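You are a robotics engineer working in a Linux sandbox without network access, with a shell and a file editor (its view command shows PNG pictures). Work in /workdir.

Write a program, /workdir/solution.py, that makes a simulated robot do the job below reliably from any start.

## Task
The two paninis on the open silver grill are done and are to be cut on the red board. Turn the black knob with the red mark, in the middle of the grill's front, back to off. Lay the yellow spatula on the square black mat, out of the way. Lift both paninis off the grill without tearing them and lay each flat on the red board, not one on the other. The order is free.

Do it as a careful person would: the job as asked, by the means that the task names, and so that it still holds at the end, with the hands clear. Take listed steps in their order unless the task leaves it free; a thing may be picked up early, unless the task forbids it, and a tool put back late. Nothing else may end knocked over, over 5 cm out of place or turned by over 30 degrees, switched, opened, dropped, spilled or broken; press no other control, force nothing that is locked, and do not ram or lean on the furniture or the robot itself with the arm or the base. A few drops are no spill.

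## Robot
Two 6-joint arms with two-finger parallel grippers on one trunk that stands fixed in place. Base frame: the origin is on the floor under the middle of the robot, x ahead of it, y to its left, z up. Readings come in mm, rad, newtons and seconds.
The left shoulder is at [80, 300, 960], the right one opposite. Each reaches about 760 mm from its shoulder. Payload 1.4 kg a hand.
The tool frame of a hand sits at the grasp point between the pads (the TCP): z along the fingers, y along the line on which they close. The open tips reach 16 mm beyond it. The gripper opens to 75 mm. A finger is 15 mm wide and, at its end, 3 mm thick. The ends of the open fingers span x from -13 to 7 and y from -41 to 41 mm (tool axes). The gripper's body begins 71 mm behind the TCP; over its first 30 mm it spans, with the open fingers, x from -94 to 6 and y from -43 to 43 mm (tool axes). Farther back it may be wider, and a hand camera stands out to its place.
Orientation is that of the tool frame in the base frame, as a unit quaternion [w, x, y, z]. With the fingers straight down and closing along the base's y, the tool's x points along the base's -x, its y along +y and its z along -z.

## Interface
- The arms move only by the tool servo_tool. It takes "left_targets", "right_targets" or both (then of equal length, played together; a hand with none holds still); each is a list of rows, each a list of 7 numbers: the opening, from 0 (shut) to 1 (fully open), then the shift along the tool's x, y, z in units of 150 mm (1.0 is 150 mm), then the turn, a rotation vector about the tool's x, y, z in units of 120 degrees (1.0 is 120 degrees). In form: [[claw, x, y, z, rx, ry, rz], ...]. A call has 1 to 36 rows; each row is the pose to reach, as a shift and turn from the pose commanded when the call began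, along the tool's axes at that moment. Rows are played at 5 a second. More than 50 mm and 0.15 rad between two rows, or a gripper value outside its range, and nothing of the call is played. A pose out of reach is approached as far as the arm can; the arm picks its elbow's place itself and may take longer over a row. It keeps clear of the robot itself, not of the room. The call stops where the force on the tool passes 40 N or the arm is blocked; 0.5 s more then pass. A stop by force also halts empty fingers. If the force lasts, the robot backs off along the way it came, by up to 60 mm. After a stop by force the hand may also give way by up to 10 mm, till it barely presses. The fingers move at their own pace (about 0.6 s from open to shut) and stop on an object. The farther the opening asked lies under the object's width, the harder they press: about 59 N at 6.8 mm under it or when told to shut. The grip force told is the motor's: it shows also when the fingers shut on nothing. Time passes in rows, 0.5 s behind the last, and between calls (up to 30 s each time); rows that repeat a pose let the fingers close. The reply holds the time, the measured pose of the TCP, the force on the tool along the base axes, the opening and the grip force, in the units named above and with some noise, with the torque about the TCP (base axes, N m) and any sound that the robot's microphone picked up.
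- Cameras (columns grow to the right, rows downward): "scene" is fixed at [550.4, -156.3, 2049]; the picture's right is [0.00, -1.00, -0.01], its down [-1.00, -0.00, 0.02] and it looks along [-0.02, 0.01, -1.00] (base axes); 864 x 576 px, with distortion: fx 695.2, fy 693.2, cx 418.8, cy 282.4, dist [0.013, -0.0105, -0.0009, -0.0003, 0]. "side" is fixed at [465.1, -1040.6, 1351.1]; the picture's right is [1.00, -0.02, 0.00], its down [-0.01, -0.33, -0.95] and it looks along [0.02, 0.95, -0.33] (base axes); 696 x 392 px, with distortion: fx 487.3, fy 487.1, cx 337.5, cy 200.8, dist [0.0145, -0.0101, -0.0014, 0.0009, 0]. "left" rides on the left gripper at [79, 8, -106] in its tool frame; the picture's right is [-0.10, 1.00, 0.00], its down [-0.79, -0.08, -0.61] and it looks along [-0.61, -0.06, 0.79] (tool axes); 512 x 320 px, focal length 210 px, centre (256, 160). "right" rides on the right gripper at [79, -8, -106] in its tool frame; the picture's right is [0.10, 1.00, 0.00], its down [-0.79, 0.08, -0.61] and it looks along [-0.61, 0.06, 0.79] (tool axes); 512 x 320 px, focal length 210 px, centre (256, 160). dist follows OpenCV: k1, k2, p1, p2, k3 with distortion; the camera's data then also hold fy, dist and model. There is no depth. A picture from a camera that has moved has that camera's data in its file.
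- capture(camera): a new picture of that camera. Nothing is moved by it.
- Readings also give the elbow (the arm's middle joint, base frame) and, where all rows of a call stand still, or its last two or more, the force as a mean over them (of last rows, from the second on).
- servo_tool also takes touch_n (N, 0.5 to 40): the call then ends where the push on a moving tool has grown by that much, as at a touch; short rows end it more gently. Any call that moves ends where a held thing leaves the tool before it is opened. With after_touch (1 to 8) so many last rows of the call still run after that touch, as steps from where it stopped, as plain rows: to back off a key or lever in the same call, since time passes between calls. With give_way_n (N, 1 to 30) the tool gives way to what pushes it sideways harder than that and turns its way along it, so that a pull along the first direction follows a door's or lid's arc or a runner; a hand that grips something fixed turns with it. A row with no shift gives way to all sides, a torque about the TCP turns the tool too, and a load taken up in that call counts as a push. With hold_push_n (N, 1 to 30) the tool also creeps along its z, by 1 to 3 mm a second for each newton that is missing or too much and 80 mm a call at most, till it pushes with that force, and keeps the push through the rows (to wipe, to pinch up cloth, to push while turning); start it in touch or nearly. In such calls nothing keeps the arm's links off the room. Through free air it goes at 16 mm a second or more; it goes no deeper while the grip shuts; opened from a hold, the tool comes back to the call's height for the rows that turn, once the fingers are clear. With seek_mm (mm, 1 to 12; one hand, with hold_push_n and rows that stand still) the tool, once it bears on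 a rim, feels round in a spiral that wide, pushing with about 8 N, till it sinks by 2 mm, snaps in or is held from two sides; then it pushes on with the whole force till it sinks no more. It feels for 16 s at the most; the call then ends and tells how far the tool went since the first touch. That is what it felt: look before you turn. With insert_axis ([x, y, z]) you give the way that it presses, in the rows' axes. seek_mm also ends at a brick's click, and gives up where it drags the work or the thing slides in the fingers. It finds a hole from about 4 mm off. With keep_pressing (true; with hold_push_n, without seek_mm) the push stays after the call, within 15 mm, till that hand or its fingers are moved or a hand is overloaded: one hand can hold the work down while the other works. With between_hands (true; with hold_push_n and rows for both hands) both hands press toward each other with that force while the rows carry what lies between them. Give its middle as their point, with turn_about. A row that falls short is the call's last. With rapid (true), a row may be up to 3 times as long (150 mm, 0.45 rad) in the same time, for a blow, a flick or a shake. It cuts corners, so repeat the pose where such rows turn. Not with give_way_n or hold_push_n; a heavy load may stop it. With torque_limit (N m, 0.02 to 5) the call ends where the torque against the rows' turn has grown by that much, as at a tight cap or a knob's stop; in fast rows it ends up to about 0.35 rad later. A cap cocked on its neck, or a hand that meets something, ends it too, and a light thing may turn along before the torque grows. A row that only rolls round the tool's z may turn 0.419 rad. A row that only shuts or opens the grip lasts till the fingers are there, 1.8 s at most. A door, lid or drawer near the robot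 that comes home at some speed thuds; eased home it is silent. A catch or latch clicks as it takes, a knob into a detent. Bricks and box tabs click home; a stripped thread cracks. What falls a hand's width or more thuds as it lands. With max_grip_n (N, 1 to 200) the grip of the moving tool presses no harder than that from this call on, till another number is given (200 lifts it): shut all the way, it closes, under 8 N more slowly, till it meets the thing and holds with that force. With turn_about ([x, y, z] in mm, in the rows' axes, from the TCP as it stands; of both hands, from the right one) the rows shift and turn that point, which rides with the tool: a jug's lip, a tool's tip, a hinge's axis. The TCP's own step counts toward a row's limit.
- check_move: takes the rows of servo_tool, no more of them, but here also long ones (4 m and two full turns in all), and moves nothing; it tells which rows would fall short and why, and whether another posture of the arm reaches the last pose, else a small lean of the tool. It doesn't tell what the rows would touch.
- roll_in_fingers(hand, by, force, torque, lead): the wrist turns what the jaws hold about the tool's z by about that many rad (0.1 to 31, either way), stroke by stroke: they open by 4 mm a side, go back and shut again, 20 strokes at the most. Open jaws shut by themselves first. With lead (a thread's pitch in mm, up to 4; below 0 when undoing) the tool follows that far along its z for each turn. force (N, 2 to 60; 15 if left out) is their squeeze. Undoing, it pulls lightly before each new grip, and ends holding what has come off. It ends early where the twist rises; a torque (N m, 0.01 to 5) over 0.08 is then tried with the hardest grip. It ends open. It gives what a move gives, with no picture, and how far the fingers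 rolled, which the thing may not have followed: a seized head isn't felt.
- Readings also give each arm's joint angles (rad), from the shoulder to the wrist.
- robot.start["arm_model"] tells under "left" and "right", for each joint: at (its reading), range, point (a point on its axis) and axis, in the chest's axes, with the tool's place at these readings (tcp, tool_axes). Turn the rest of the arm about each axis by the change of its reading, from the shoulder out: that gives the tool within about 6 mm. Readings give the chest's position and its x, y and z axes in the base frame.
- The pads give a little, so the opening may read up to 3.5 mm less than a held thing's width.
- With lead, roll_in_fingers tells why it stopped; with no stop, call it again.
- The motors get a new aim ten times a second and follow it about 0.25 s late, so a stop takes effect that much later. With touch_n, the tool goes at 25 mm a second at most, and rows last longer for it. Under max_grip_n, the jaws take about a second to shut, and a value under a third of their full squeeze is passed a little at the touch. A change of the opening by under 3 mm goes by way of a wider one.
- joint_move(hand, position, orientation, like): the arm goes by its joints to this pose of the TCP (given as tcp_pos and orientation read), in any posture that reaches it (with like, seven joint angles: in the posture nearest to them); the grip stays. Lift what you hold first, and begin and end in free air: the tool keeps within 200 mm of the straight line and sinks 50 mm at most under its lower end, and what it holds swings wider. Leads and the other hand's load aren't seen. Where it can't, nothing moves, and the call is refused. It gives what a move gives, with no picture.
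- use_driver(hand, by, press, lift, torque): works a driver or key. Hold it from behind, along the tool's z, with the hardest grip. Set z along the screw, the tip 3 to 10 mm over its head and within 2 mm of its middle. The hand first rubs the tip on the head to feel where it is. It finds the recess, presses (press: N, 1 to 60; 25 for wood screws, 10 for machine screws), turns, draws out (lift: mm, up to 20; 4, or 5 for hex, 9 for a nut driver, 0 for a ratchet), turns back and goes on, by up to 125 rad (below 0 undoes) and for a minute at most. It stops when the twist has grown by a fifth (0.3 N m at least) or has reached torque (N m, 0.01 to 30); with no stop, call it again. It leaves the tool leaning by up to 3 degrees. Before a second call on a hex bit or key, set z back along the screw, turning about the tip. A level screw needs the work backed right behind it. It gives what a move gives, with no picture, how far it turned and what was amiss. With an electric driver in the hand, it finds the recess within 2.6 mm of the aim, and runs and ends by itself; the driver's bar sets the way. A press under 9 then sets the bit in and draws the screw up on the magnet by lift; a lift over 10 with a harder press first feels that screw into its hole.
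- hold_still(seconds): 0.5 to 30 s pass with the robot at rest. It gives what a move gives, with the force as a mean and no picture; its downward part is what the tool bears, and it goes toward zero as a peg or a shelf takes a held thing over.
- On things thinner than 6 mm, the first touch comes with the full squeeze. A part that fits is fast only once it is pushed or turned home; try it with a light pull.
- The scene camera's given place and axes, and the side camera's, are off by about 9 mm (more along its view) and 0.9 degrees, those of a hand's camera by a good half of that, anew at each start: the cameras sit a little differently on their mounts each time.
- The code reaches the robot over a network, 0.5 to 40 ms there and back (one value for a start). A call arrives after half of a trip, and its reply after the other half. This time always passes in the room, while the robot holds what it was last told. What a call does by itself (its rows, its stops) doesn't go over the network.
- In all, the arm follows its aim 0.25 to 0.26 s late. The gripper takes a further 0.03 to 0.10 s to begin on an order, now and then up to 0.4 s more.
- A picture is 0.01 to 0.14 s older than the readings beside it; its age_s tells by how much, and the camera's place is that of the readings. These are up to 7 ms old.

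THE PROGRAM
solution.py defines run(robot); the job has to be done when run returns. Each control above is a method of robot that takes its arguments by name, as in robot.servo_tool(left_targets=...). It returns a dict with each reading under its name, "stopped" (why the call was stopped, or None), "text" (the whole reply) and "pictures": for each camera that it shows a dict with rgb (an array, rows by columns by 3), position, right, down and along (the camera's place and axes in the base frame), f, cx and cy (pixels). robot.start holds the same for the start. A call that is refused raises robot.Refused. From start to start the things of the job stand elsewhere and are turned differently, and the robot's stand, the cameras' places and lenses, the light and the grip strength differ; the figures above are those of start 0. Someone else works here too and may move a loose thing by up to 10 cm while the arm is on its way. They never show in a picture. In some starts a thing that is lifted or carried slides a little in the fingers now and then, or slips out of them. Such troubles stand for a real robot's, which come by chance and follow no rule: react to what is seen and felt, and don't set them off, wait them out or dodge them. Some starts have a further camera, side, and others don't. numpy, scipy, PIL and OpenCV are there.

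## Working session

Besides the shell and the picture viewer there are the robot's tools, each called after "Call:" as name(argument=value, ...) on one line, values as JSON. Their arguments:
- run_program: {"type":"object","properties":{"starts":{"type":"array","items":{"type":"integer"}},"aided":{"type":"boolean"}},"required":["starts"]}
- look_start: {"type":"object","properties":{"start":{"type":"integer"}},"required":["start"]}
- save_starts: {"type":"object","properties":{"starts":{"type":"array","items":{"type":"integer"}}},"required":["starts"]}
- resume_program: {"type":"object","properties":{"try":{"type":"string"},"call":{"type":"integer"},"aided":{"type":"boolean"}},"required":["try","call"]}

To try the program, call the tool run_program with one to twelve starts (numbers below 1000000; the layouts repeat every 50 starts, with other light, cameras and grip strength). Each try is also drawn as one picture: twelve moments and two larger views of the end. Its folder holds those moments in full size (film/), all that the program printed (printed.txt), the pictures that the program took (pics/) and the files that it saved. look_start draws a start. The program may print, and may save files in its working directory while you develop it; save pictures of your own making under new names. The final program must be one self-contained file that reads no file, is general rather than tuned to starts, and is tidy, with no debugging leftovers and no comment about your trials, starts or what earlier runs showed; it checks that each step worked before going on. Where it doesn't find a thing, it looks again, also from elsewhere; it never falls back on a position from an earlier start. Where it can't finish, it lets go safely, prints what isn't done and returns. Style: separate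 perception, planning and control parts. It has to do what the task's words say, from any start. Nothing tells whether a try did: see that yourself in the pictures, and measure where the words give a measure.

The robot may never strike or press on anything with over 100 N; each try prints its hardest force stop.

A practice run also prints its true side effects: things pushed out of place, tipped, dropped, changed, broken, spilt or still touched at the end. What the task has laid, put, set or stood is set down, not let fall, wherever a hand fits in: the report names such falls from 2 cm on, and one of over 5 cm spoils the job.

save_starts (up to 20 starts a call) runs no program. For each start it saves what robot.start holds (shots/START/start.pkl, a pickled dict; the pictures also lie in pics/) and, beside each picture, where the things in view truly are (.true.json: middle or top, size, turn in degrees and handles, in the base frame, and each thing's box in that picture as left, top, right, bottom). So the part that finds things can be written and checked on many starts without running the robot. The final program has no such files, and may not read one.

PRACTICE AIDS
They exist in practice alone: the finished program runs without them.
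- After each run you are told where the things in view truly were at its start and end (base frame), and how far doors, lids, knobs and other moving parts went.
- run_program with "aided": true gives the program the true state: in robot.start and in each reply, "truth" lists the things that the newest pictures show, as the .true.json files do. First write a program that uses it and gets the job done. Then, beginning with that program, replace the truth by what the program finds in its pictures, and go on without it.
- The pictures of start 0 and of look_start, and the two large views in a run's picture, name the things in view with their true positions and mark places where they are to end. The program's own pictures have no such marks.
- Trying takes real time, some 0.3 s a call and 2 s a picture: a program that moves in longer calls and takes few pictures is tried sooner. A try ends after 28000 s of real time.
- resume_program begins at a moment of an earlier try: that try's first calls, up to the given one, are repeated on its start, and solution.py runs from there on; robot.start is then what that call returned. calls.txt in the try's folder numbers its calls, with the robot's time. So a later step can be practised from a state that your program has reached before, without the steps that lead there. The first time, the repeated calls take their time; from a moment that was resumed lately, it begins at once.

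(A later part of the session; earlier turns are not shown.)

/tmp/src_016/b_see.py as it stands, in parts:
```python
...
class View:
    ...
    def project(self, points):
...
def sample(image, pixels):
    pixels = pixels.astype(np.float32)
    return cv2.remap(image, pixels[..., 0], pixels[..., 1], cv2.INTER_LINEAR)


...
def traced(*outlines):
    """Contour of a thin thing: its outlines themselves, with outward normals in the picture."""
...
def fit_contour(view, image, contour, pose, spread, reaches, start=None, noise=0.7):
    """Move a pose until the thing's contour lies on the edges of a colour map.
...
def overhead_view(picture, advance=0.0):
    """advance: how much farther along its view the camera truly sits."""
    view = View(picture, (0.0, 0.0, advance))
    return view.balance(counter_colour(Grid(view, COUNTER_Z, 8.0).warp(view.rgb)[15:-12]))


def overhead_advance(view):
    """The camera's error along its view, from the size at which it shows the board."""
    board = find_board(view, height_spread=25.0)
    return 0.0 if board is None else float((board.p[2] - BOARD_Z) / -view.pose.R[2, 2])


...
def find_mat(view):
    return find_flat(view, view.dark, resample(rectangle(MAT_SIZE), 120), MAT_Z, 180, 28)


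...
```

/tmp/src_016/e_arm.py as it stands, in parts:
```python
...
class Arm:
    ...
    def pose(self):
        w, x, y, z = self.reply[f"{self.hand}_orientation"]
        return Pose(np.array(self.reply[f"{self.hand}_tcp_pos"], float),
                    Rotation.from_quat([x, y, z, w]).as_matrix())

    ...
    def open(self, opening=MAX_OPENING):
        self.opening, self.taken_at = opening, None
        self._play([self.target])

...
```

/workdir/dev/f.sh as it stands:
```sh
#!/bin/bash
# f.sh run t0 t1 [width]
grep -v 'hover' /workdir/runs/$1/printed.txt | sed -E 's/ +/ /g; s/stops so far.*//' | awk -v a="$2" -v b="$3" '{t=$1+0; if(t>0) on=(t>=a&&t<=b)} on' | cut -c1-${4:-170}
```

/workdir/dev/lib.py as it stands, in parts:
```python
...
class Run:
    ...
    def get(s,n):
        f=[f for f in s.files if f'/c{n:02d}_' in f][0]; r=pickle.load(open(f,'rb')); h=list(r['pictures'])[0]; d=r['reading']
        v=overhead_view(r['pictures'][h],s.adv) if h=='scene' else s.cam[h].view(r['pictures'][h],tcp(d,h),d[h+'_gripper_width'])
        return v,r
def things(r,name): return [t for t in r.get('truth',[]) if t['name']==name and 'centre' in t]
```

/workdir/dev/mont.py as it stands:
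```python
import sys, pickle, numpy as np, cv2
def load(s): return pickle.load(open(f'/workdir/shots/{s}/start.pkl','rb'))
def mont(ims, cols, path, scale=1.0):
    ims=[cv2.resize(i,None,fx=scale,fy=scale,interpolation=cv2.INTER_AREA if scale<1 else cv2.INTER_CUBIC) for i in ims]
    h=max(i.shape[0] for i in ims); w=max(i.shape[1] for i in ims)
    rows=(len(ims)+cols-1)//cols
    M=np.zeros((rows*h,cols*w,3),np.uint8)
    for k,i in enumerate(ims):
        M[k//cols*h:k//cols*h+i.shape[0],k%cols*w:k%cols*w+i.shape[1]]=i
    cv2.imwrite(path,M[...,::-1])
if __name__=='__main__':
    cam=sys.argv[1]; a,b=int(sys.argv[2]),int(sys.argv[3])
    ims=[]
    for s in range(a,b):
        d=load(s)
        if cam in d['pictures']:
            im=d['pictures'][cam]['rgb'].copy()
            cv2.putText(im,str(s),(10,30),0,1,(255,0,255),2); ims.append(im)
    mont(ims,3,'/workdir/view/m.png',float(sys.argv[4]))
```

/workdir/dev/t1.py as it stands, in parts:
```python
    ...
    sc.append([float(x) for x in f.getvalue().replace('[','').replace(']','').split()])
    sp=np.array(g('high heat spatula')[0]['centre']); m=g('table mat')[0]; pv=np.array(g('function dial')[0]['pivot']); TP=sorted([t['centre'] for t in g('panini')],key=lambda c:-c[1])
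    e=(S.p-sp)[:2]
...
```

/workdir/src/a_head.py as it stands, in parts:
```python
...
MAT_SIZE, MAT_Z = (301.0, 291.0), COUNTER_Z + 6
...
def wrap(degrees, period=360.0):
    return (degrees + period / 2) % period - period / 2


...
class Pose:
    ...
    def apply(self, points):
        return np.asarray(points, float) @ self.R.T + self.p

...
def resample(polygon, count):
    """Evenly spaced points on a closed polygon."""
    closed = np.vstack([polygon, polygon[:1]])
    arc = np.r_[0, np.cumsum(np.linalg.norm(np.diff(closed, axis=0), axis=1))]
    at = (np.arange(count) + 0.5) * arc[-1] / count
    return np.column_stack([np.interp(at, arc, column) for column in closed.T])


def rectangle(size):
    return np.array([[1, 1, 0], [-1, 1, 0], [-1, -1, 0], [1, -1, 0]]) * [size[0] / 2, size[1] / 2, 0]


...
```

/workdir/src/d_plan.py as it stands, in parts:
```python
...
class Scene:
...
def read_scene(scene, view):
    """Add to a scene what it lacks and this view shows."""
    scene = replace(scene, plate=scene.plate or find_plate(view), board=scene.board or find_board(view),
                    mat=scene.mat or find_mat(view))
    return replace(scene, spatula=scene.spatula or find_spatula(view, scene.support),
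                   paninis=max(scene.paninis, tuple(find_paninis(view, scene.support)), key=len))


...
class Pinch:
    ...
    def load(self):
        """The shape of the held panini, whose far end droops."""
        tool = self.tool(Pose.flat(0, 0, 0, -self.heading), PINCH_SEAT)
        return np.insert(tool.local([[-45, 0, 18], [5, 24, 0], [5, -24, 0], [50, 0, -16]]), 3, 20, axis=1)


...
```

View /workdir/runs/020_start25/film.png

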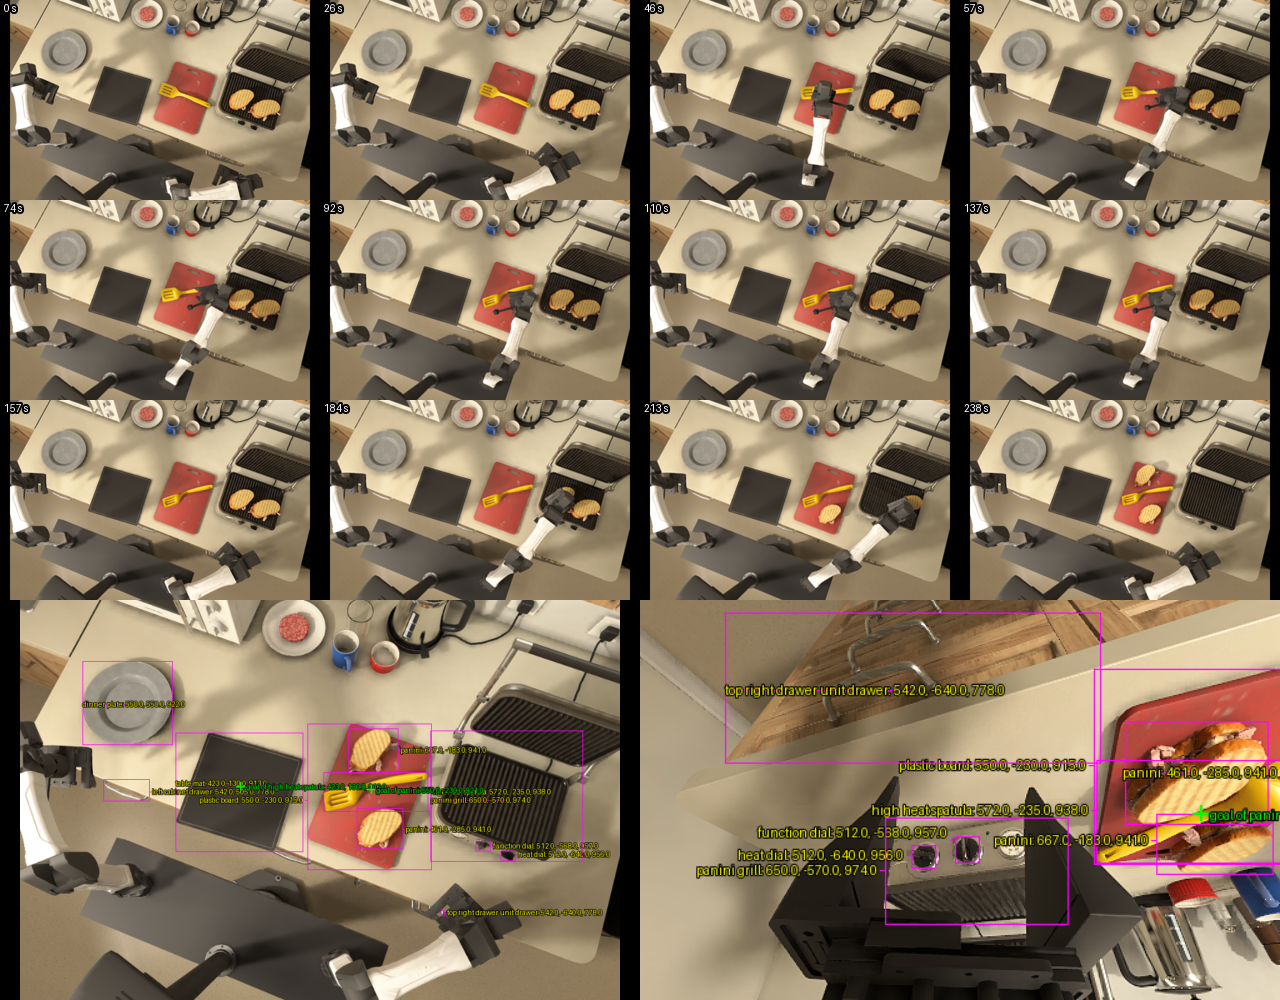

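```bash
cd /workdir; cat dev/lib.py; ls runs/020_start25 | head -60; ls runs/020_start30/*scene*; dev/f.sh 020_start19 28 62 200
```

```text
import glob
DEBUG=False
for _f in sorted(glob.glob('/workdir/src/[a-z]_*.py')): exec(compile(open(_f).read(),_f,'exec'))
from mont import *
import json,time
np.set_printoptions(precision=1,suppress=True,linewidth=170)
def quat(q): return Rotation.from_quat([q[1],q[2],q[3],q[0]]).as_matrix()
def tcp(d,h): return Pose(np.array(d[h+'_tcp_pos'],float),quat(d[h+'_orientation']))
class Run:
        s.path=path; s.start=d=pickle.load(open(path+'/start.pkl','rb'))
        s.cam={h:HandCamera(d['pictures'][h],tcp(d,h),d[h+'_gripper_width']) for h in ('left','right')}
        s.files=sorted(glob.glob(path+'/c[0-9][0-9]_*.pkl'))
        s.adv=overhead_advance(overhead_view(d['pictures']['scene']))
    def get(s,n):
        f=[f for f in s.files if f'/c{n:02d}_' in f][0]; r=pickle.load(open(f,'rb')); h=list(r['pictures'])[0]; d=r['reading']
        v=overhead_view(r['pictures'][h],s.adv) if h=='scene' else s.cam[h].view(r['pictures'][h],tcp(d,h),d[h+'_gripper_width'])
        return v,r
def things(r,name): return [t for t in r.get('truth',[]) if t['name']==name and 'centre' in t]
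c01_right.pkl
c02_right.pkl
c03_right.pkl
c04_right.pkl
c05_scene.pkl
c06_right.pkl
c07_right.pkl
c08_scene.pkl
c09_right.pkl
c10_right.pkl
c11_scene.pkl
c12_right.pkl
c13_right.pkl
c14_scene.pkl
c15_right.pkl
c16_right.pkl
c17_scene.pkl
c18_right.pkl
c19_right.pkl
c20_scene.pkl
c21_right.pkl
c22_right.pkl
c23_scene.pkl
c24_right.pkl
c25_right.pkl
c26_scene.pkl
c27_right.pkl
c28_right.pkl
c29_scene.pkl
c30_right.pkl
c31_right.pkl
c32_right.pkl
c33_right.pkl
c34_scene.pkl
c35_right.pkl
c36_right.pkl
c37_scene.pkl
c38_right.pkl
c39_right.pkl
c40_right.pkl
c41_right.pkl
c42_right.pkl
c43_scene.pkl
c44_right.pkl
c45_right.pkl
c46_scene.pkl
calls.txt
film
film.png
pics
printed.txt
solution.py
start.pkl
runs/020_start30/c05_scene.pkl
runs/020_start30/c08_scene.pkl
runs/020_start30/c09_scene.pkl
runs/020_start30/c12_scene.pkl
runs/020_start30/c13_scene.pkl
runs/020_start30/c19_scene.pkl
runs/020_start30/c22_scene.pkl
runs/020_start30/c27_scene.pkl
runs/020_start30/c28_scene.pkl
runs/020_start30/c31_scene.pkl
runs/020_start30/c32_scene.pkl
runs/020_start30/c33_scene.pkl
runs/020_start30/c34_scene.pkl
runs/020_start30/c35_scene.pkl
runs/020_start30/c36_scene.pkl
runs/020_start30/c37_scene.pkl
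28.9 l travel n7 p[ 270 499 1055] e[ 0.2 -0.7 -5.2] 1.3d F[-1 -2 -3] M[-6 8 11] w75.1 g0.0 
 pic c05_scene
SCENE G [ 634 -530 1004]-0 B [ 540 -188 921]-0 M [532 186 916]2 S [ 541 -189 916]90 -384 [('[ 608 -598 1004]-55', -348), ('[ 610 -460 1004]-39', -199)]
34.4 r travel n20 p[ 525 -216 1008] e[-0.7 -2.9 1.5] 0.4d F[-2 -1 -1] M[ -4 1 -12] w74.7 g0.1 
 pic c06_right
 spatula share 0.94 [14.9 12.9 14.8] 2.0
35.5 r move n2 p[ 543 -201 990] e[-0.4 -3. 3.3] 0.7d F[-10 -4 -4] M[ 3 -6 -5] w62.9 g0.0 
36.3 r settle n1 p[ 545 -197 988] e[1.3 1. 1. ] 0.5d F[ 0 -2 0] M[ 0 1 -5] w51.1 g0.1 
38.0 r move n6 p[ 555 -188 959] e[0.1 0.8 3.4] 1.0d F[-2 -1 1] M[-1 0 4] w47.7 g0.0 
 pic c07_right
40.2 r shut n2 p[ 556 -188 957] e[0.7 1. 1.6] 1.0d F[0 0 2] M[ 3 11 3] w18.9 g26.0 S555,-182,936/-90.0/1 
42.3 r move n7 p[ 555 -190 999] e[ 0.3 -1.1 -1.9] 0.4d F[6 2 3] M[-4 3 -1] w0.0 g40.8 S563,-184,936/-89.0/1 stopped in row 7 (right hand): the held thing left the tool; the commanded pose is now the m
spatula: stopped in row 7 (right hand): the held thing left the tool; the commanded pose is now the measured one
43.2 r open n1 p[ 555 -190 998] e[-0.5 -0.2 -0.4] 0.2d F[-1 -2 -1] M[ 0 0 -1] w25.9 g0.1 
44.6 r move n4 p[ 534 -198 1044] e[-0.8 2.6 -6.6] 1.1d F[ 0 1 -3] M[ 0 -3 -4] w25.9 g0.0 
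49.2 r travel n20 p[ 273 -500 1059] e[ 3. 0. -1.] 0.9d F[ 3 -1 4] M[ 4 -6 0] w74.7 g0.1 
49.9 r park n0 p[ 272 -500 1059] e[ 2.3 0.2 -0.8] 0.5d F[ 4 -3 3] M[ 2 -1 8] w74.7 g0.1 
 pic c08_scene
SCENE G [ 634 -530 1004]-0 B [ 540 -188 921]-0 M [532 185 916]2 S [ 554 -192 916]91 -388 [('[ 608 -598 1004]-55', -348), ('[ 610 -461 1004]-39', -199)]
55.3 r travel n20 p[ 537 -216 1010] e[-2.3 -0.4 3.2] 0.8d F[-1 -1 1] M[-3 7 0] w74.7 g0.0 
 pic c09_right
 spatula share 0.95 [14.9 13.8 15.2] 1.8
56.4 r move n2 p[ 555 -201 991] e[-1.9 -0.8 3.4] 0.4d F[-11 -2 -4] M[-3 0 2] w54.8 g0.1 
57.1 r settle n1 p[ 558 -200 992] e[1. 0.1 4. ] 0.8d F[-1 -1 2] M[ 1 2 -3] w47.7 g0.1 
57.9 r settle n1 p[ 557 -201 984] e[ 0.4 -1.2 -4. ] 0.6d F[2 0 1] M[-3 7 -6] w47.7 g0.1 
59.6 r move n6 p[ 570 -191 954] e[ 1.1 -1. -1.7] 0.8d F[-2 0 0] M[-4 5 2] w47.7 g0.0 
 pic c10_right
61.8 r shut n2 p[ 569 -190 951] e[ 0.7 -0. -4.8] 0.8d F[-6 -2 0] M[8 0 6] w17.8 g31.6 S566,-184,936/-89.0/1 
```

```bash
cd /workdir/dev; cat mont.py; cat > t27.py <<'E'
from lib import *
r=Run('/workdir/runs/020_start25'); ims=[]
for n in (6,9,10,12,13,27):
    v,d=r.get(n); ims.append(v.rgb); print(n,things(d,'high heat spatula'))
r=Run('/workdir/runs/020_start30')
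v,d=r.get(31); 
from PIL import Image
a=np.vstack([np.hstack(ims[:3]),np.hstack(ims[3:])])
b=np.hstack([v.rgb[:, :768], np.repeat((v.dark*255).astype(np.uint8)[:, :768,None],3,2)])
Image.fromarray(np.vstack([a,b])).save('/workdir/view/a.png')
E
PYTHONPATH=. python3 t27.py
```

```text
import sys, pickle, numpy as np, cv2
def load(s): return pickle.load(open(f'/workdir/shots/{s}/start.pkl','rb'))
def mont(ims, cols, path, scale=1.0):
    ims=[cv2.resize(i,None,fx=scale,fy=scale,interpolation=cv2.INTER_AREA if scale<1 else cv2.INTER_CUBIC) for i in ims]
    h=max(i.shape[0] for i in ims); w=max(i.shape[1] for i in ims)
    rows=(len(ims)+cols-1)//cols
    M=np.zeros((rows*h,cols*w,3),np.uint8)
    for k,i in enumerate(ims):
        M[k//cols*h:k//cols*h+i.shape[0],k%cols*w:k%cols*w+i.shape[1]]=i
    cv2.imwrite(path,M[...,::-1])
if __name__=='__main__':
    cam=sys.argv[1]; a,b=int(sys.argv[2]),int(sys.argv[3])
    ims=[]
    for s in range(a,b):
        d=load(s)
        if cam in d['pictures']:
            im=d['pictures'][cam]['rgb'].copy()
            cv2.putText(im,str(s),(10,30),0,1,(255,0,255),2); ims.append(im)
    mont(ims,3,'/workdir/view/m.png',float(sys.argv[4]))Traceback (most recent call last):
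  File "/workdir/dev/t27.py", line 1, in <module>
    from lib import *
  File "/workdir/dev/lib.py", line 3, in <module>
    for _f in sorted(glob.glob('/workdir/src/[a-z]_*.py')): exec(compile(open(_f).read(),_f,'exec'))
                                                            ~~~~^^^^^^^^^^^^^^^^^^^^^^^^^^^^^^^^^^^^
  File "/workdir/src/a_head.py", line 12, in <module>
    import cv2
ModuleNotFoundError: No module named 'cv2'
```

View /workdir/view/a.png

```text
The path /workdir/view/a.png does not exist. Please provide a valid path.
```

```bash
cd /workdir/dev; echo $PYTHONPATH; python3 t27.py
```

```text
6 [{'name': 'high heat spatula', 'centre': [550.0, -231.0, 936.0], 'size': [310.0, 74.0, 33.0], 'yaw': -90.0, 'tilt': 1, 'foot_top_z': [917.0, 956.0]}]
9 [{'name': 'high heat spatula', 'centre': [577.0, -231.0, 940.0], 'size': [310.0, 74.0, 33.0], 'yaw': -63.0, 'tilt': 175, 'foot_top_z': [909.0, 970.0]}]
10 [{'name': 'high heat spatula', 'centre': [577.0, -231.0, 940.0], 'size': [310.0, 74.0, 33.0], 'yaw': -63.0, 'tilt': 175, 'foot_top_z': [909.0, 970.0]}]
12 [{'name': 'high heat spatula', 'centre': [578.0, -231.0, 940.0], 'size': [310.0, 74.0, 33.0], 'yaw': -58.0, 'tilt': 175, 'foot_top_z': [909.0, 970.0]}]
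13 [{'name': 'high heat spatula', 'centre': [578.0, -231.0, 940.0], 'size': [310.0, 74.0, 33.0], 'yaw': -58.0, 'tilt': 175, 'foot_top_z': [909.0, 970.0]}]
27 [{'name': 'high heat spatula', 'centre': [570.0, -237.0, 938.0], 'size': [310.0, 74.0, 33.0], 'yaw': -50.0, 'tilt': 129, 'foot_top_z': [896.0, 979.0]}]
```

View /workdir/view/a.png

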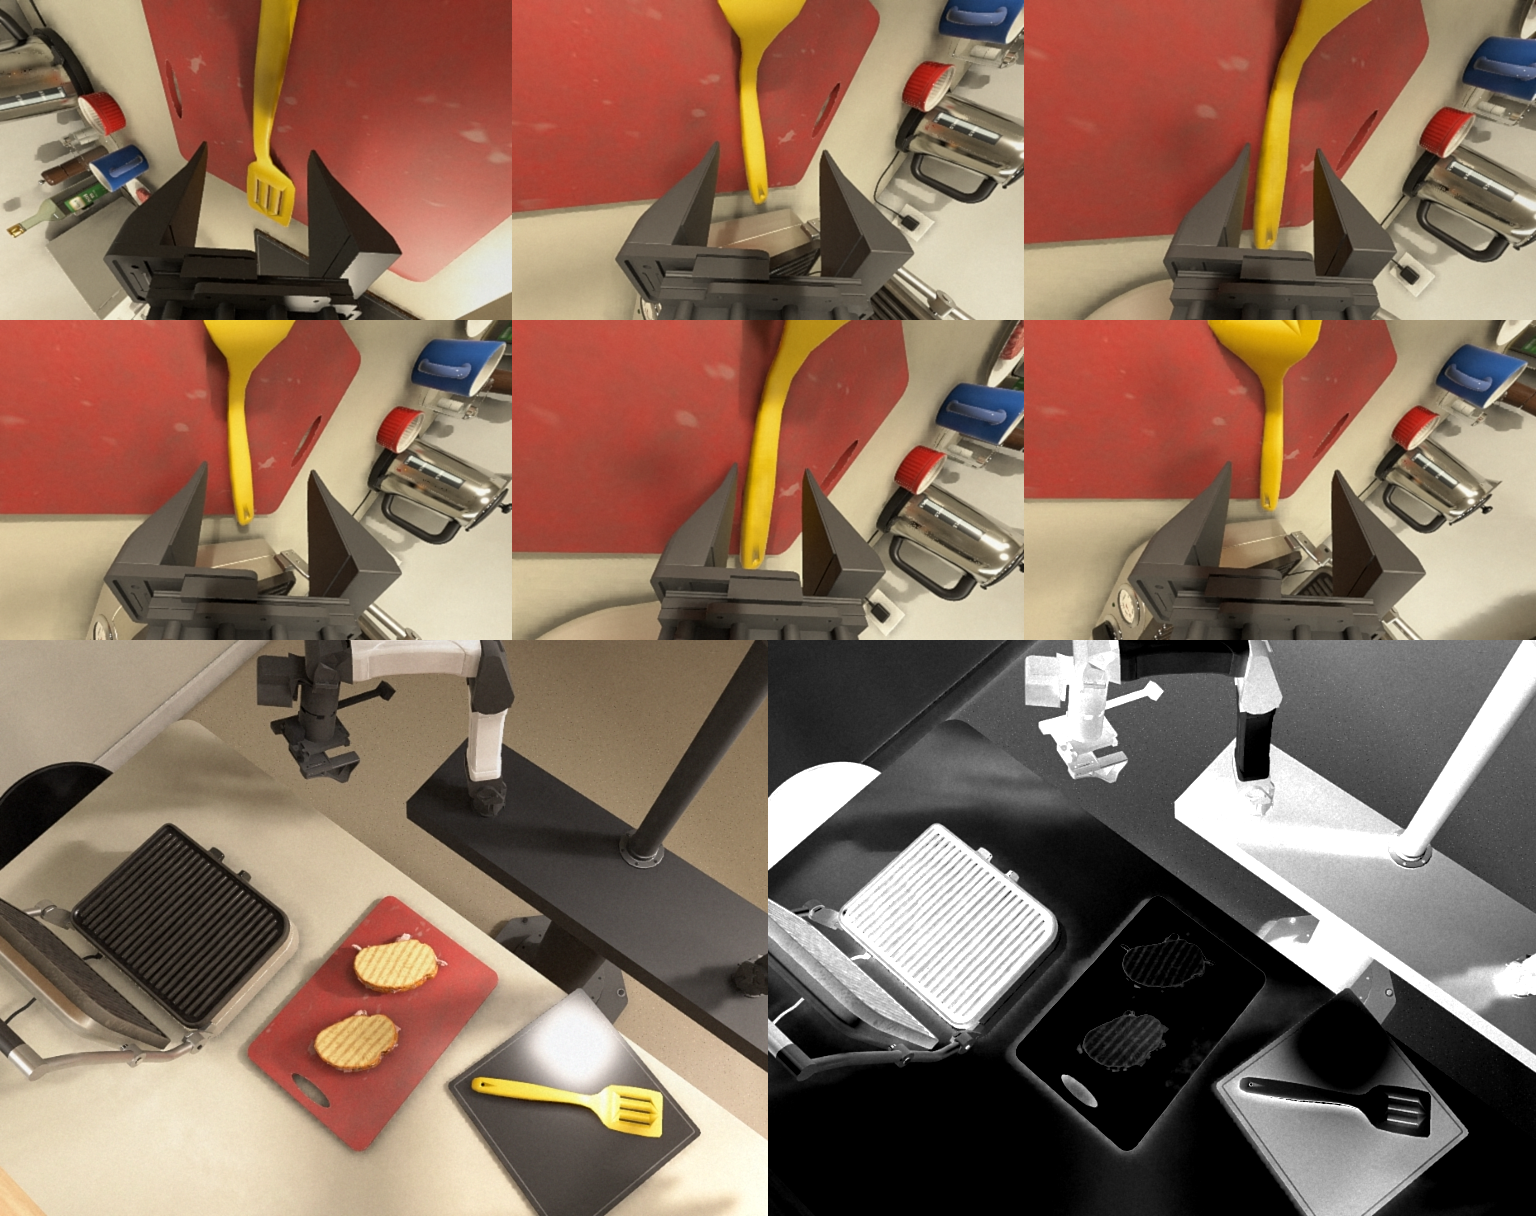

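```bash
cd /workdir; ls shots | wc -l; ls shots | sort -n | tr '\n' ' '; echo; for s in 33 35 14; do echo == $s; grep -E ' (B|O|M)[0-9]+,' runs/020_start$s/printed.txt | cut -c1-220 | sed -E 's/ +/ /g'; done; dev/f.sh 020_start31 125 141 260
```

```text
40
0 1 2 3 4 5 6 7 8 9 10 11 12 13 14 15 16 17 18 19 20 21 22 23 24 25 26 27 28 29 30 31 32 33 34 35 36 37 38 39 
== 33
3.0 r travel n8 p[ 435 -534 970] e[-2.7 3.1 -0.3] 0.9d F[-6 4 -2] M[2 7 5] w75.0 g0.0 K80.5 S550,-181,936/-90.0/1 P620,-457,1024 P616,-590,1024 M507,226,913 A550,-180,915 
== 35
3.0 r travel n8 p[ 425 -526 975] e[-0.4 0.4 5.1] 1.0d F[-1 0 1] M[ 1 10 0] w75.0 g0.1 K80.5 S550,-181,936/-90.0/1 P620,-457,1024 P616,-590,1024 M507,223,913 A550,-180,915 
== 14
3.0 r travel n8 p[ 463 -516 973] e[-1.4 -1.7 3.5] 0.9d F[-4 2 -1] M[0 6 6] w75.0 g0.0 K80.5 S550,-181,936/-90.0/1 P620,-457,1024 P616,-590,1024 M551,240,913 A550,-180,915 
71.0 l move n7 p[567 230 935] e[ 3.2 0.3 10.8] 1.0d F[ 4 -1 7] M[ 3 13 -6] w19.1 g26.3 S554,231,934/-26.0/1 M552,240,913 
72.4 l open n1 p[571 232 938] e[ 7.3 1.9 13.9] 2.2d F[1 1 0] M[ 2 -10 4] w48.1 g0.1 S554,226,932/-26.0/0 M552,233,913 
130.1 r travel n31 p[ 421 -104 981] e[ -2.7 2.5 -10.1] 2.7d F[4 4 0] M[ 7 13 5] w40.0 g7.3 P466,-149,960 
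 pic c26_scene
131.1 r settle n1 p[ 424 -107 990] e[ 0.8 -0.3 -1.6] 0.3d F[ 2 1 -2] M[11 12 5] w40.0 g7.5 P470,-151,967 
 pic c27_right
133.0 r move n7 p[ 424 -108 953] e[ 0.6 -0.9 4.9] 1.0d F[2 2 0] M[ 8 13 -1] w40.0 g7.4 P471,-154,943 
 pic c28_right
133.9 r open n1 p[ 425 -109 952] e[ 1.6 -2.1 4.3] 1.5d F[1 2 0] M[5 7 2] w75.0 g0.1 P472,-154,941 
135.4 r move n5 p[ 398 -84 1025] e[ 2.5 -5.6 2.8] 2.2d F[-2 -4 -2] M[5 8 2] w75.0 g0.0 right hand out of reach, approached as far as the arm can: row 5 (row 5: joint 4 at its end (1 is at the shoulder); short by 8.0 mm and 0.0 rad)
136.2 r travel n16 p[ 399 -91 1023] e[129.4 409.1 -37.1] 43.2d F[-5 -6 -4] M[-6 -8 2] w75.0 g0.1 right hand out of reach, approached as far as the arm can: row 1 (row 1: joint 4 at its end (1 is at the shoulder); short by 5.0 mm and 0.052 rad)
136.9 r move n3 p[ 399 -91 1024] e[ 19.1 -19. -41.2] 0.1d F[ 0 1 -1] M[-3 -4 0] w75.0 g0.0 right hand out of reach, approached as far as the arm can: row 1 (row 1: joint 4 at its end (1 is at the shoulder); short by 12.0 mm and 0.0 rad)
140.5 r travel n15 p[ 271 -502 1056] e[ 1.4 -1.7 -4.1] 0.9d F[ 2 -1 0] M[-5 6 -7] w75.0 g0.0 
```

```bash
cd /workdir; grep -l "not where it was" runs/*/printed.txt; echo; for s in 33 35; do grep -E ' A[0-9]+,' runs/020_start$s/printed.txt | cut -c1-200 | sed -E 's/ +/ /g'; done; echo; grep -c "left the tool" runs/0{1[0-9],20}_*/printed.txt | grep -v ':0'; ls runs | wc -l; cat dev/ed.py; cat shots/0/*scene*.true.json 2>/dev/null | head -c 600; ls shots/0 shots/0/pics
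```

```text
3.0 r travel n8 p[ 435 -534 970] e[-2.7 3.1 -0.3] 0.9d F[-6 4 -2] M[2 7 5] w75.0 g0.0 K80.5 S550,-181,936/-90.0/1 P620,-457,1024 P616,-590,1024 M507,226,913 A550,-180,915 
63.4 l settle n1 p[464 -42 938] e[0.9 0.5 4. ] 0.2d F[-1 3 4] M[ 4 12 -17] w48.0 g0.3 A554,-185,915 
64.1 l settle n1 p[466 -43 938] e[ 2.9 -1.3 4.4] 0.8d F[ 4 -1 7] M[ 7 17 -11] w48.0 g0.0 S453,-35,934/-79.0/1 A556,-187,915 
3.0 r travel n8 p[ 425 -526 975] e[-0.4 0.4 5.1] 1.0d F[-1 0 1] M[ 1 10 0] w75.0 g0.1 K80.5 S550,-181,936/-90.0/1 P620,-457,1024 P616,-590,1024 M507,223,913 A550,-180,915 
52.1 r open n1 p[464 -34 946] e[ 8.2 6. 11.7] 3.3d F[0 1 0] M[ 4 -8 -1] w47.7 g0.2 S452,-29,931/-58.0/2 A550,-181,915 
69.2 l settle n1 p[463 -36 931] e[ 1.2 -1.7 5.5] 0.4d F[-8 7 3] M[ 0 14 -11] w48.0 g0.1 S454,-33,931/-58.0/2 A553,-186,915 
71.3 l shut n2 p[466 -41 928] e[ 3.9 -7.1 3. ] 1.1d F[-1 3 5] M[-1 9 -4] w19.2 g27.6 S454,-35,931/-58.0/2 A554,-187,915 

runs/010_start10/printed.txt:2
runs/011_start14/printed.txt:2
runs/011_start16/printed.txt:2
runs/011_start19/printed.txt:2
runs/011_start21/printed.txt:4
runs/011_start23/printed.txt:1
runs/011_start24/printed.txt:2
runs/015_start19/printed.txt:2
runs/016_start26/printed.txt:2
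runs/016_start31/printed.txt:2
runs/016_start34/printed.txt:5
runs/020_start19/printed.txt:2
runs/020_start25/printed.txt:2
77
def sub(f,a,b):
    f='/workdir/src/'+f; s=open(f).read(); assert s.count(a)==1,(f,a,s.count(a)); open(f,'w').write(s.replace(a,b))
def between(f,a,b,new):
    f='/workdir/src/'+f; s=open(f).read(); assert s.count(a)==1,(f,a,s.count(a)); i=s.index(a); j=s.index(b,i) if b else len(s); open(f,'w').write(s[:i]+new+s[j:])
shots/0:
pics
start.pkl

shots/0/pics:
000_left.json
000_left.png
000_left.true.json
000_right.json
000_right.png
000_right.true.json
000_scene.json
000_scene.png
000_scene.true.json
000_side.json
000_side.png
000_side.true.json
```

Call:
save_starts(starts=[50,51,52,53,54,55,56,57,58,59,60,61,62,63,64,65,66,67,68,69])

```text
shots/50: start.pkl, pics/000_scene.true.json, pics/000_right.true.json, pics/000_left.true.json, pics/000_side.true.json
shots/51: start.pkl, pics/000_scene.true.json, pics/000_right.true.json, pics/000_left.true.json, pics/000_side.true.json
shots/52: start.pkl, pics/000_scene.true.json, pics/000_right.true.json, pics/000_left.true.json, pics/000_side.true.json
shots/53: start.pkl, pics/000_scene.true.json, pics/000_right.true.json, pics/000_left.true.json, pics/000_side.true.json
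shots/54: start.pkl, pics/000_scene.true.json, pics/000_right.true.json, pics/000_left.true.json, pics/000_side.true.json
shots/55: start.pkl, pics/000_scene.true.json, pics/000_right.true.json, pics/000_left.true.json, pics/000_side.true.json
shots/56: start.pkl, pics/000_scene.true.json, pics/000_right.true.json, pics/000_left.true.json, pics/000_side.true.json
shots/57: start.pkl, pics/000_scene.true.json, pics/000_right.true.json, pics/000_left.true.json, pics/000_side.true.json
shots/58: start.pkl, pics/000_scene.true.json, pics/000_right.true.json, pics/000_left.true.json, pics/000_side.true.json
shots/59: start.pkl, pics/000_scene.true.json, pics/000_right.true.json, pics/000_left.true.json, pics/000_side.true.json
shots/60: start.pkl, pics/000_scene.true.json, pics/000_right.true.json, pics/000_left.true.json, pics/000_side.true.json
shots/61: start.pkl, pics/000_scene.true.json, pics/000_right.true.json, pics/000_left.true.json, pics/000_side.true.json
shots/62: start.pkl, pics/000_scene.true.json, pics/000_right.true.json, pics/000_left.true.json, pics/000_side.true.json
shots/63: start.pkl, pics/000_scene.true.json, pics/000_right.true.json, pics/000_left.true.json, pics/000_side.true.json
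shots/64: start.pkl, pics/000_scene.true.json, pics/000_right.true.json, pics/000_left.true.json, pics/000_side.true.json
shots/65: start.pkl, pics/000_scene.true.json, pics/000_right.true.json, pics/000_left.true.json, pics/000_side.true.json
shots/66: start.pkl, pics/000_scene.true.json, pics/000_right.true.json, pics/000_left.true.json, pics/000_side.true.json
shots/67: start.pkl, pics/000_scene.true.json, pics/000_right.true.json, pics/000_left.true.json, pics/000_side.true.json
shots/68: start.pkl, pics/000_scene.true.json, pics/000_right.true.json, pics/000_left.true.json, pics/000_side.true.json
shots/69: start.pkl, pics/000_scene.true.json, pics/000_right.true.json, pics/000_left.true.json, pics/000_side.true.json
```

Call:
save_starts(starts=[70,71,72,73,74,75,76,77,78,79,80,81,82,83,84,85,86,87,88,89])

```text
shots/70: start.pkl, pics/000_scene.true.json, pics/000_right.true.json, pics/000_left.true.json, pics/000_side.true.json
shots/71: start.pkl, pics/000_scene.true.json, pics/000_right.true.json, pics/000_left.true.json, pics/000_side.true.json
shots/72: start.pkl, pics/000_scene.true.json, pics/000_right.true.json, pics/000_left.true.json, pics/000_side.true.json
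shots/73: start.pkl, pics/000_scene.true.json, pics/000_right.true.json, pics/000_left.true.json, pics/000_side.true.json
shots/74: start.pkl, pics/000_scene.true.json, pics/000_right.true.json, pics/000_left.true.json, pics/000_side.true.json
shots/75: start.pkl, pics/000_scene.true.json, pics/000_right.true.json, pics/000_left.true.json, pics/000_side.true.json
shots/76: start.pkl, pics/000_scene.true.json, pics/000_right.true.json, pics/000_left.true.json, pics/000_side.true.json
shots/77: start.pkl, pics/000_scene.true.json, pics/000_right.true.json, pics/000_left.true.json, pics/000_side.true.json
shots/78: start.pkl, pics/000_scene.true.json, pics/000_right.true.json, pics/000_left.true.json, pics/000_side.true.json
shots/79: start.pkl, pics/000_scene.true.json, pics/000_right.true.json, pics/000_left.true.json, pics/000_side.true.json
shots/80: start.pkl, pics/000_scene.true.json, pics/000_right.true.json, pics/000_left.true.json, pics/000_side.true.json
shots/81: start.pkl, pics/000_scene.true.json, pics/000_right.true.json, pics/000_left.true.json, pics/000_side.true.json
shots/82: start.pkl, pics/000_scene.true.json, pics/000_right.true.json, pics/000_left.true.json, pics/000_side.true.json
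shots/83: start.pkl, pics/000_scene.true.json, pics/000_right.true.json, pics/000_left.true.json, pics/000_side.true.json
shots/84: start.pkl, pics/000_scene.true.json, pics/000_right.true.json, pics/000_left.true.json, pics/000_side.true.json
shots/85: start.pkl, pics/000_scene.true.json, pics/000_right.true.json, pics/000_left.true.json, pics/000_side.true.json
shots/86: start.pkl, pics/000_scene.true.json, pics/000_right.true.json, pics/000_left.true.json, pics/000_side.true.json
shots/87: start.pkl, pics/000_scene.true.json, pics/000_right.true.json, pics/000_left.true.json, pics/000_side.true.json
shots/88: start.pkl, pics/000_scene.true.json, pics/000_right.true.json, pics/000_left.true.json, pics/000_side.true.json
shots/89: start.pkl, pics/000_scene.true.json, pics/000_right.true.json, pics/000_left.true.json, pics/000_side.true.json
```

```bash
cd /workdir/dev; cat > t28.py <<'E'
from lib import *
import sys
def truth(s):
    t=json.load(open(f'/workdir/shots/{s}/pics/000_scene.true.json'))
    return t if isinstance(t,list) else t.get('things',t)
def one(s):
    d=load(s); pic=d['pictures']['scene']
    v=overhead_view(pic,overhead_advance(overhead_view(pic)))
    sc=read_scene(Scene(),v); T=truth(s)
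    def tr(n): return [t for t in T if t['name']==n and ('centre' in t)]
    out=[f'{s:3d}']
    B=np.array([550,tr('high heat spatula')[0]['centre'][1]+1,921]) if tr('high heat spatula') else None
    off=sc.board.p-B if sc.board is not None and B is not None else np.zeros(3)
    out.append(f'off {off[:2].round()}')
    def cmp(name,pose,per):
        if pose is None: return name+' NONE'
        t=tr(name)
        if not t: return name[:5]+' ?'
        t=min(t,key=lambda t:np.linalg.norm(pose.p[:2]-t['centre'][:2]))
        e=(pose.p-off-t['centre'])[:2]
        return f"{name[-5:]} {e.round()} {wrap(pose.yaw-t.get('yaw',0),per):.0f}"+(' <<<<' if np.linalg.norm(e)>14 else '')
    out+= [cmp('table mat',sc.mat,90),cmp('high heat spatula',sc.spatula,180)]
    out.append('plate '+(str((sc.plate.p-off-B-[90,-340,0])[:2].round()) if sc.plate else 'NONE'))
    out+=[cmp('panini',p.pose,360)[:22] for p in sc.paninis]
    if not sc.complete: out.append('INCOMPLETE <<<<')
    return ' | '.join(out)
if __name__=='__main__':
    from multiprocessing import Pool
    cv2.setNumThreads(1)
    with Pool(2) as p:
        for l in p.map(one,[s for s in range(int(sys.argv[1]),int(sys.argv[2])) if s%50<40]): print(l)
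E
time python3 t28.py 50 90
```

```text
 50 | off [-10.  -7.] | e mat [ 7. -1.] -1 | atula [ 2. -0.] -1 | plate [-3.  3.] | anini [-2. -1.] -35 | anini [-3. -2.] -57
 51 | off [  3. -35.] | e mat [-2. -3.] 0 | atula [-1.  1.] 0 | plate [7. 2.] | anini [4. 3.] -54 | anini [2. 5.] -34
 52 | off [-19. -23.] | e mat [ 5. -0.] -1 | atula [1. 0.] -1 | plate [0. 1.] | anini [-0.  4.] -36 | anini [-1.  3.] -55
 53 | off [-10. -22.] | e mat [-0. -4.] -0 | atula [-0.  0.] -0 | plate [8. 3.] | anini [3. 2.] -54 | anini [2. 4.] -34
 54 | off [ 0. 22.] | e mat [3. 1.] -1 | atula [-0. -1.] -1 | plate [3. 4.] | anini [-2.  3.] -37 | anini [-2.  2.] -55
 55 | off [21.  5.] | e mat [-4.  0.] 1 | atula [-0.  0.] 0 | plate [6. 3.] | anini [4. 1.] -54 | anini [1. 3.] -35
 56 | off [ -9. -28.] | e mat [ 2. -3.] -0 | atula [-0. -1.] -1 | plate [ 4. -4.] | anini [-0. -2.] -56 | anini [-2.  3.] -38
 57 | off [-17.  15.] | e mat [3. 4.] -0 | atula [1. 1.] -1 | plate [ 3. -1.] | anini [-0.  1.] -35 | anini [-0.  1.] -54
 58 | off [ 12. -22.] | e mat [ 3. -2.] 0 | atula [-1.  0.] -1 | plate [ 3. -2.] | anini [-2.  1.] -55 | anini [-3.  3.] -37
 59 | off [  5. -18.] | e mat [ 4. -1.] -1 | atula [-0.  1.] -1 | plate [ 2. -1.] | anini [-4.  4.] -37 | anini [-4.  1.] -54
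 60 | off [ 16. -16.] | e mat [-3. -1.] 1 | atula [ 0. -0.] 1 | plate [6. 4.] | anini [ 6. -1.] -55 | anini [2. 3.] -35
 61 | off [-0.  1.] | e mat [ 4. -1.] -1 | atula [ 2. -0.] -0 | plate [1. 3.] | anini [3. 0.] -55 | anini [2. 1.] -35
 62 | off [-17.   8.] | e mat [ 3. -0.] 0 | atula [ 2. -0.] -0 | plate [1. 4.] | anini [2. 2.] -56 | anini [1. 2.] -35
 63 | off [-25.   2.] | e mat [-1. -0.] 1 | atula [ 2. -0.] 0 | plate [4. 5.] | anini [6. 3.] -54 | anini [3. 5.] -36
 64 | off [-8. 16.] | e mat [7. 3.] -1 | atula [1. 0.] -1 | plate [-3.  2.] | anini [-1. -0.] -35 | anini [-3.  1.] -56
 65 | off [2. 8.] | e mat [1. 1.] -0 | atula [-0.  0.] -0 | plate [4. 3.] | anini [0. 1.] -55 | anini [-1.  2.] -36
 66 | off [-20.   2.] | e mat [-1. -1.] 0 | atula [ 1. -1.] 0 | plate [8. 4.] | anini [6. 2.] -53 | anini [3. 3.] -35
 67 | off [-13.  10.] | e mat [2. 0.] -0 | atula [ 1. -1.] -0 | plate [5. 3.] | anini [2. 1.] -54 | anini [-1.  2.] -37
 68 | off [-14.  -1.] | e mat [-2. -0.] 0 | atula [ 2. -0.] 1 | plate [7. 5.] | anini [10.  2.] -55 | anini [6. 4.] -36
 69 | off [22. 31.] | e mat [-1.  4.] -0 | atula [ 0. -0.] 0 | plate [3. 3.] | anini [1. 2.] -53 | anini [-0.  1.] -34
 70 | off [-2.  0.] | e mat [-2. -2.] 0 | atula [ 2. -1.] 1 | plate [7. 5.] | anini [9. 1.] -56 | anini [5. 4.] -36
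 71 | off [ 12. -23.] | e mat [-3. -3.] 0 | atula [ 1. -0.] 1 | plate [8. 6.] | anini [9. 2.] -55 | anini [5. 4.] -35
 72 | off [ 1. 22.] | e mat [2. 0.] -1 | atula [-0. -1.] -0 | plate [4. 4.] | anini [-1.  2.] -54 | anini [-2.  1.] -36
 73 | off [ 4. -7.] | e mat [ 0. -1.] 0 | atula [-0.  0.] -0 | plate [6. 3.] | anini [2. 3.] -54 | anini [1. 4.] -36
 74 | off [-12.  26.] | e mat [-1. -1.] 0 | atula [ 1. -1.] 0 | plate [5. 6.] | anini [5. 3.] -54 | anini [1. 4.] -35
 75 | off [ 0. 10.] | e mat [-2. -2.] 1 | atula [ 2. -0.] 1 | plate [7. 5.] | anini [8. 3.] -55 | anini [5. 4.] -35
 76 | off [ -2. -18.] | e mat [ 7. -0.] -1 | atula [ 2. -1.] -0 | plate [-1.  3.] | anini [-1.  1.] -56 | anini [-2.  4.] -37
 77 | off [ 13. -10.] | e mat [ 7. -1.] -1 | atula [-0.  0.] -1 | plate [1. 3.] | anini [-5. -0.] -56 | anini [-5.  2.] -37
 78 | off [11.  6.] | e mat [1. 1.] -0 | atula [-1. -1.] -0 | plate [4. 3.] | anini [-1.  1.] -55 | anini [-2.  2.] -36
 79 | off [-9.  0.] | e mat [-1. -0.] 1 | atula [-0. -1.] 0 | plate [7. 5.] | anini [3. 2.] -54 | anini [1. 3.] -37
 80 | off [20. -4.] | e mat [-2. -1.] 0 | atula [-2. -1.] 0 | plate [7. 1.] | anini [2. 1.] -55 | anini [-1.  3.] -38
 81 | off [-7.  1.] | e mat [2. 2.] -0 | atula [1. 1.] -0 | plate [1. 0.] | anini [1. 2.] -36 | anini [1. 1.] -55
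 82 | off [-5. 14.] | e mat [-4.  1.] 1 | atula [1. 2.] 1 | plate [5. 1.] | anini [6. 3.] -54 | anini [4. 3.] -34
 83 | off [-14.  -1.] | e mat [9. 1.] -1 | atula [ 1. -0.] -1 | plate [-3.  2.] | anini [-5. -1.] -57 | anini [-4. -1.] -35
 84 | off [ 2. 19.] | e mat [-0.  1.] -0 | atula [-0. -0.] -0 | plate [5. 3.] | anini [1. 1.] -55 | anini [-1.  2.] -36
 85 | off [-4. -5.] | e mat [-3. -0.] 1 | atula [ 0. -1.] 0 | plate [ 8. -1.] | anini [6. 0.] -54 | anini [3. 4.] -39
 86 | off [26. -1.] | e mat [1. 0.] 0 | atula [-0.  1.] -0 | plate [0. 1.] | anini [-3.  2.] -54 | anini [-4.  4.] -35
 87 | off [-1. 13.] | e mat [4. 2.] -1 | atula [0. 2.] -1 | plate [-2. -1.] | anini [-2.  2.] -35 | anini [-3.  3.] -54
 88 | off [5. 3.] | e mat [ 4. -2.] -0 | atula [ 2. -1.] -0 | plate [-1.  4.] | anini [-1.  3.] -55 | anini [-2.  5.] -37
 89 | off [16. 21.] | e mat [1. 1.] 0 | atula [-1.  0.] -0 | plate [3. 3.] | anini [-0.  1.] -55 | anini [-2.  1.] -34
real	0m19.610s
user	0m34.562s
sys	0m1.212s
```

```bash
cd /workdir/dev; cat > t29.py <<'E'
from lib import *
def one(s):
    d=load(s); pic=d['pictures']['scene']
    v=overhead_view(pic,overhead_advance(overhead_view(pic)))
    m=find_mat(v); o=resample(rectangle(MAT_SIZE),120)
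    _,share=fit_contour(v,v.dark,traced(o),m,(10,10,0,0,0,4),(3,))
    g=np.stack(np.meshgrid(np.arange(-200,200,2.),np.arange(-200,200,2.),[0.]),-1)[:,:,0]
    px=v.project(m.apply(g)); dk=sample(v.dark,px)
    return s,share,dk[30:-30,30:-30].mean(),sample(v.rgb,px),dk,sample(v.yellowness,px),sample(v.light,px)
if __name__=='__main__':
    from multiprocessing import Pool
    cv2.setNumThreads(1)
    with Pool(2) as p: R=p.map(one,[s for s in range(90) if s%50<40])
    R.sort(key=lambda r:r[2]); print([(r[0],round(r[1],2),round(float(r[2]),2)) for r in R[:16]]); print(sorted((round(r[1],2),r[0]) for r in R)[:10])
    g=lambda a:np.repeat((np.clip(a,0,1)*255).astype(np.uint8)[...,None],3,2)
    R=R[:7]
    mont([r[3] for r in R]+[g(r[4]) for r in R]+[g(0.5+r[5]*5) for r in R],7,'/workdir/view/a.png')
E
python3 t29.py
```

```text
[(30, np.float64(0.75), 0.45), (54, np.float64(0.75), 0.5), (78, np.float64(0.79), 0.58), (33, np.float64(0.82), 0.59), (80, np.float64(0.86), 0.61), (32, np.float64(0.78), 0.62), (22, np.float64(0.78), 0.63), (56, np.float64(0.85), 0.67), (59, np.float64(0.97), 0.69), (72, np.float64(0.89), 0.69), (20, np.float64(0.97), 0.7), (66, np.float64(0.74), 0.7), (16, np.float64(0.98), 0.71), (85, np.float64(0.83), 0.71), (14, np.float64(0.91), 0.72), (5, np.float64(0.99), 0.72)]
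[(np.float64(0.74), 66), (np.float64(0.75), 30), (np.float64(0.75), 54), (np.float64(0.76), 61), (np.float64(0.78), 22), (np.float64(0.78), 32), (np.float64(0.78), 68), (np.float64(0.79), 78), (np.float64(0.81), 31), (np.float64(0.82), 11)]
```

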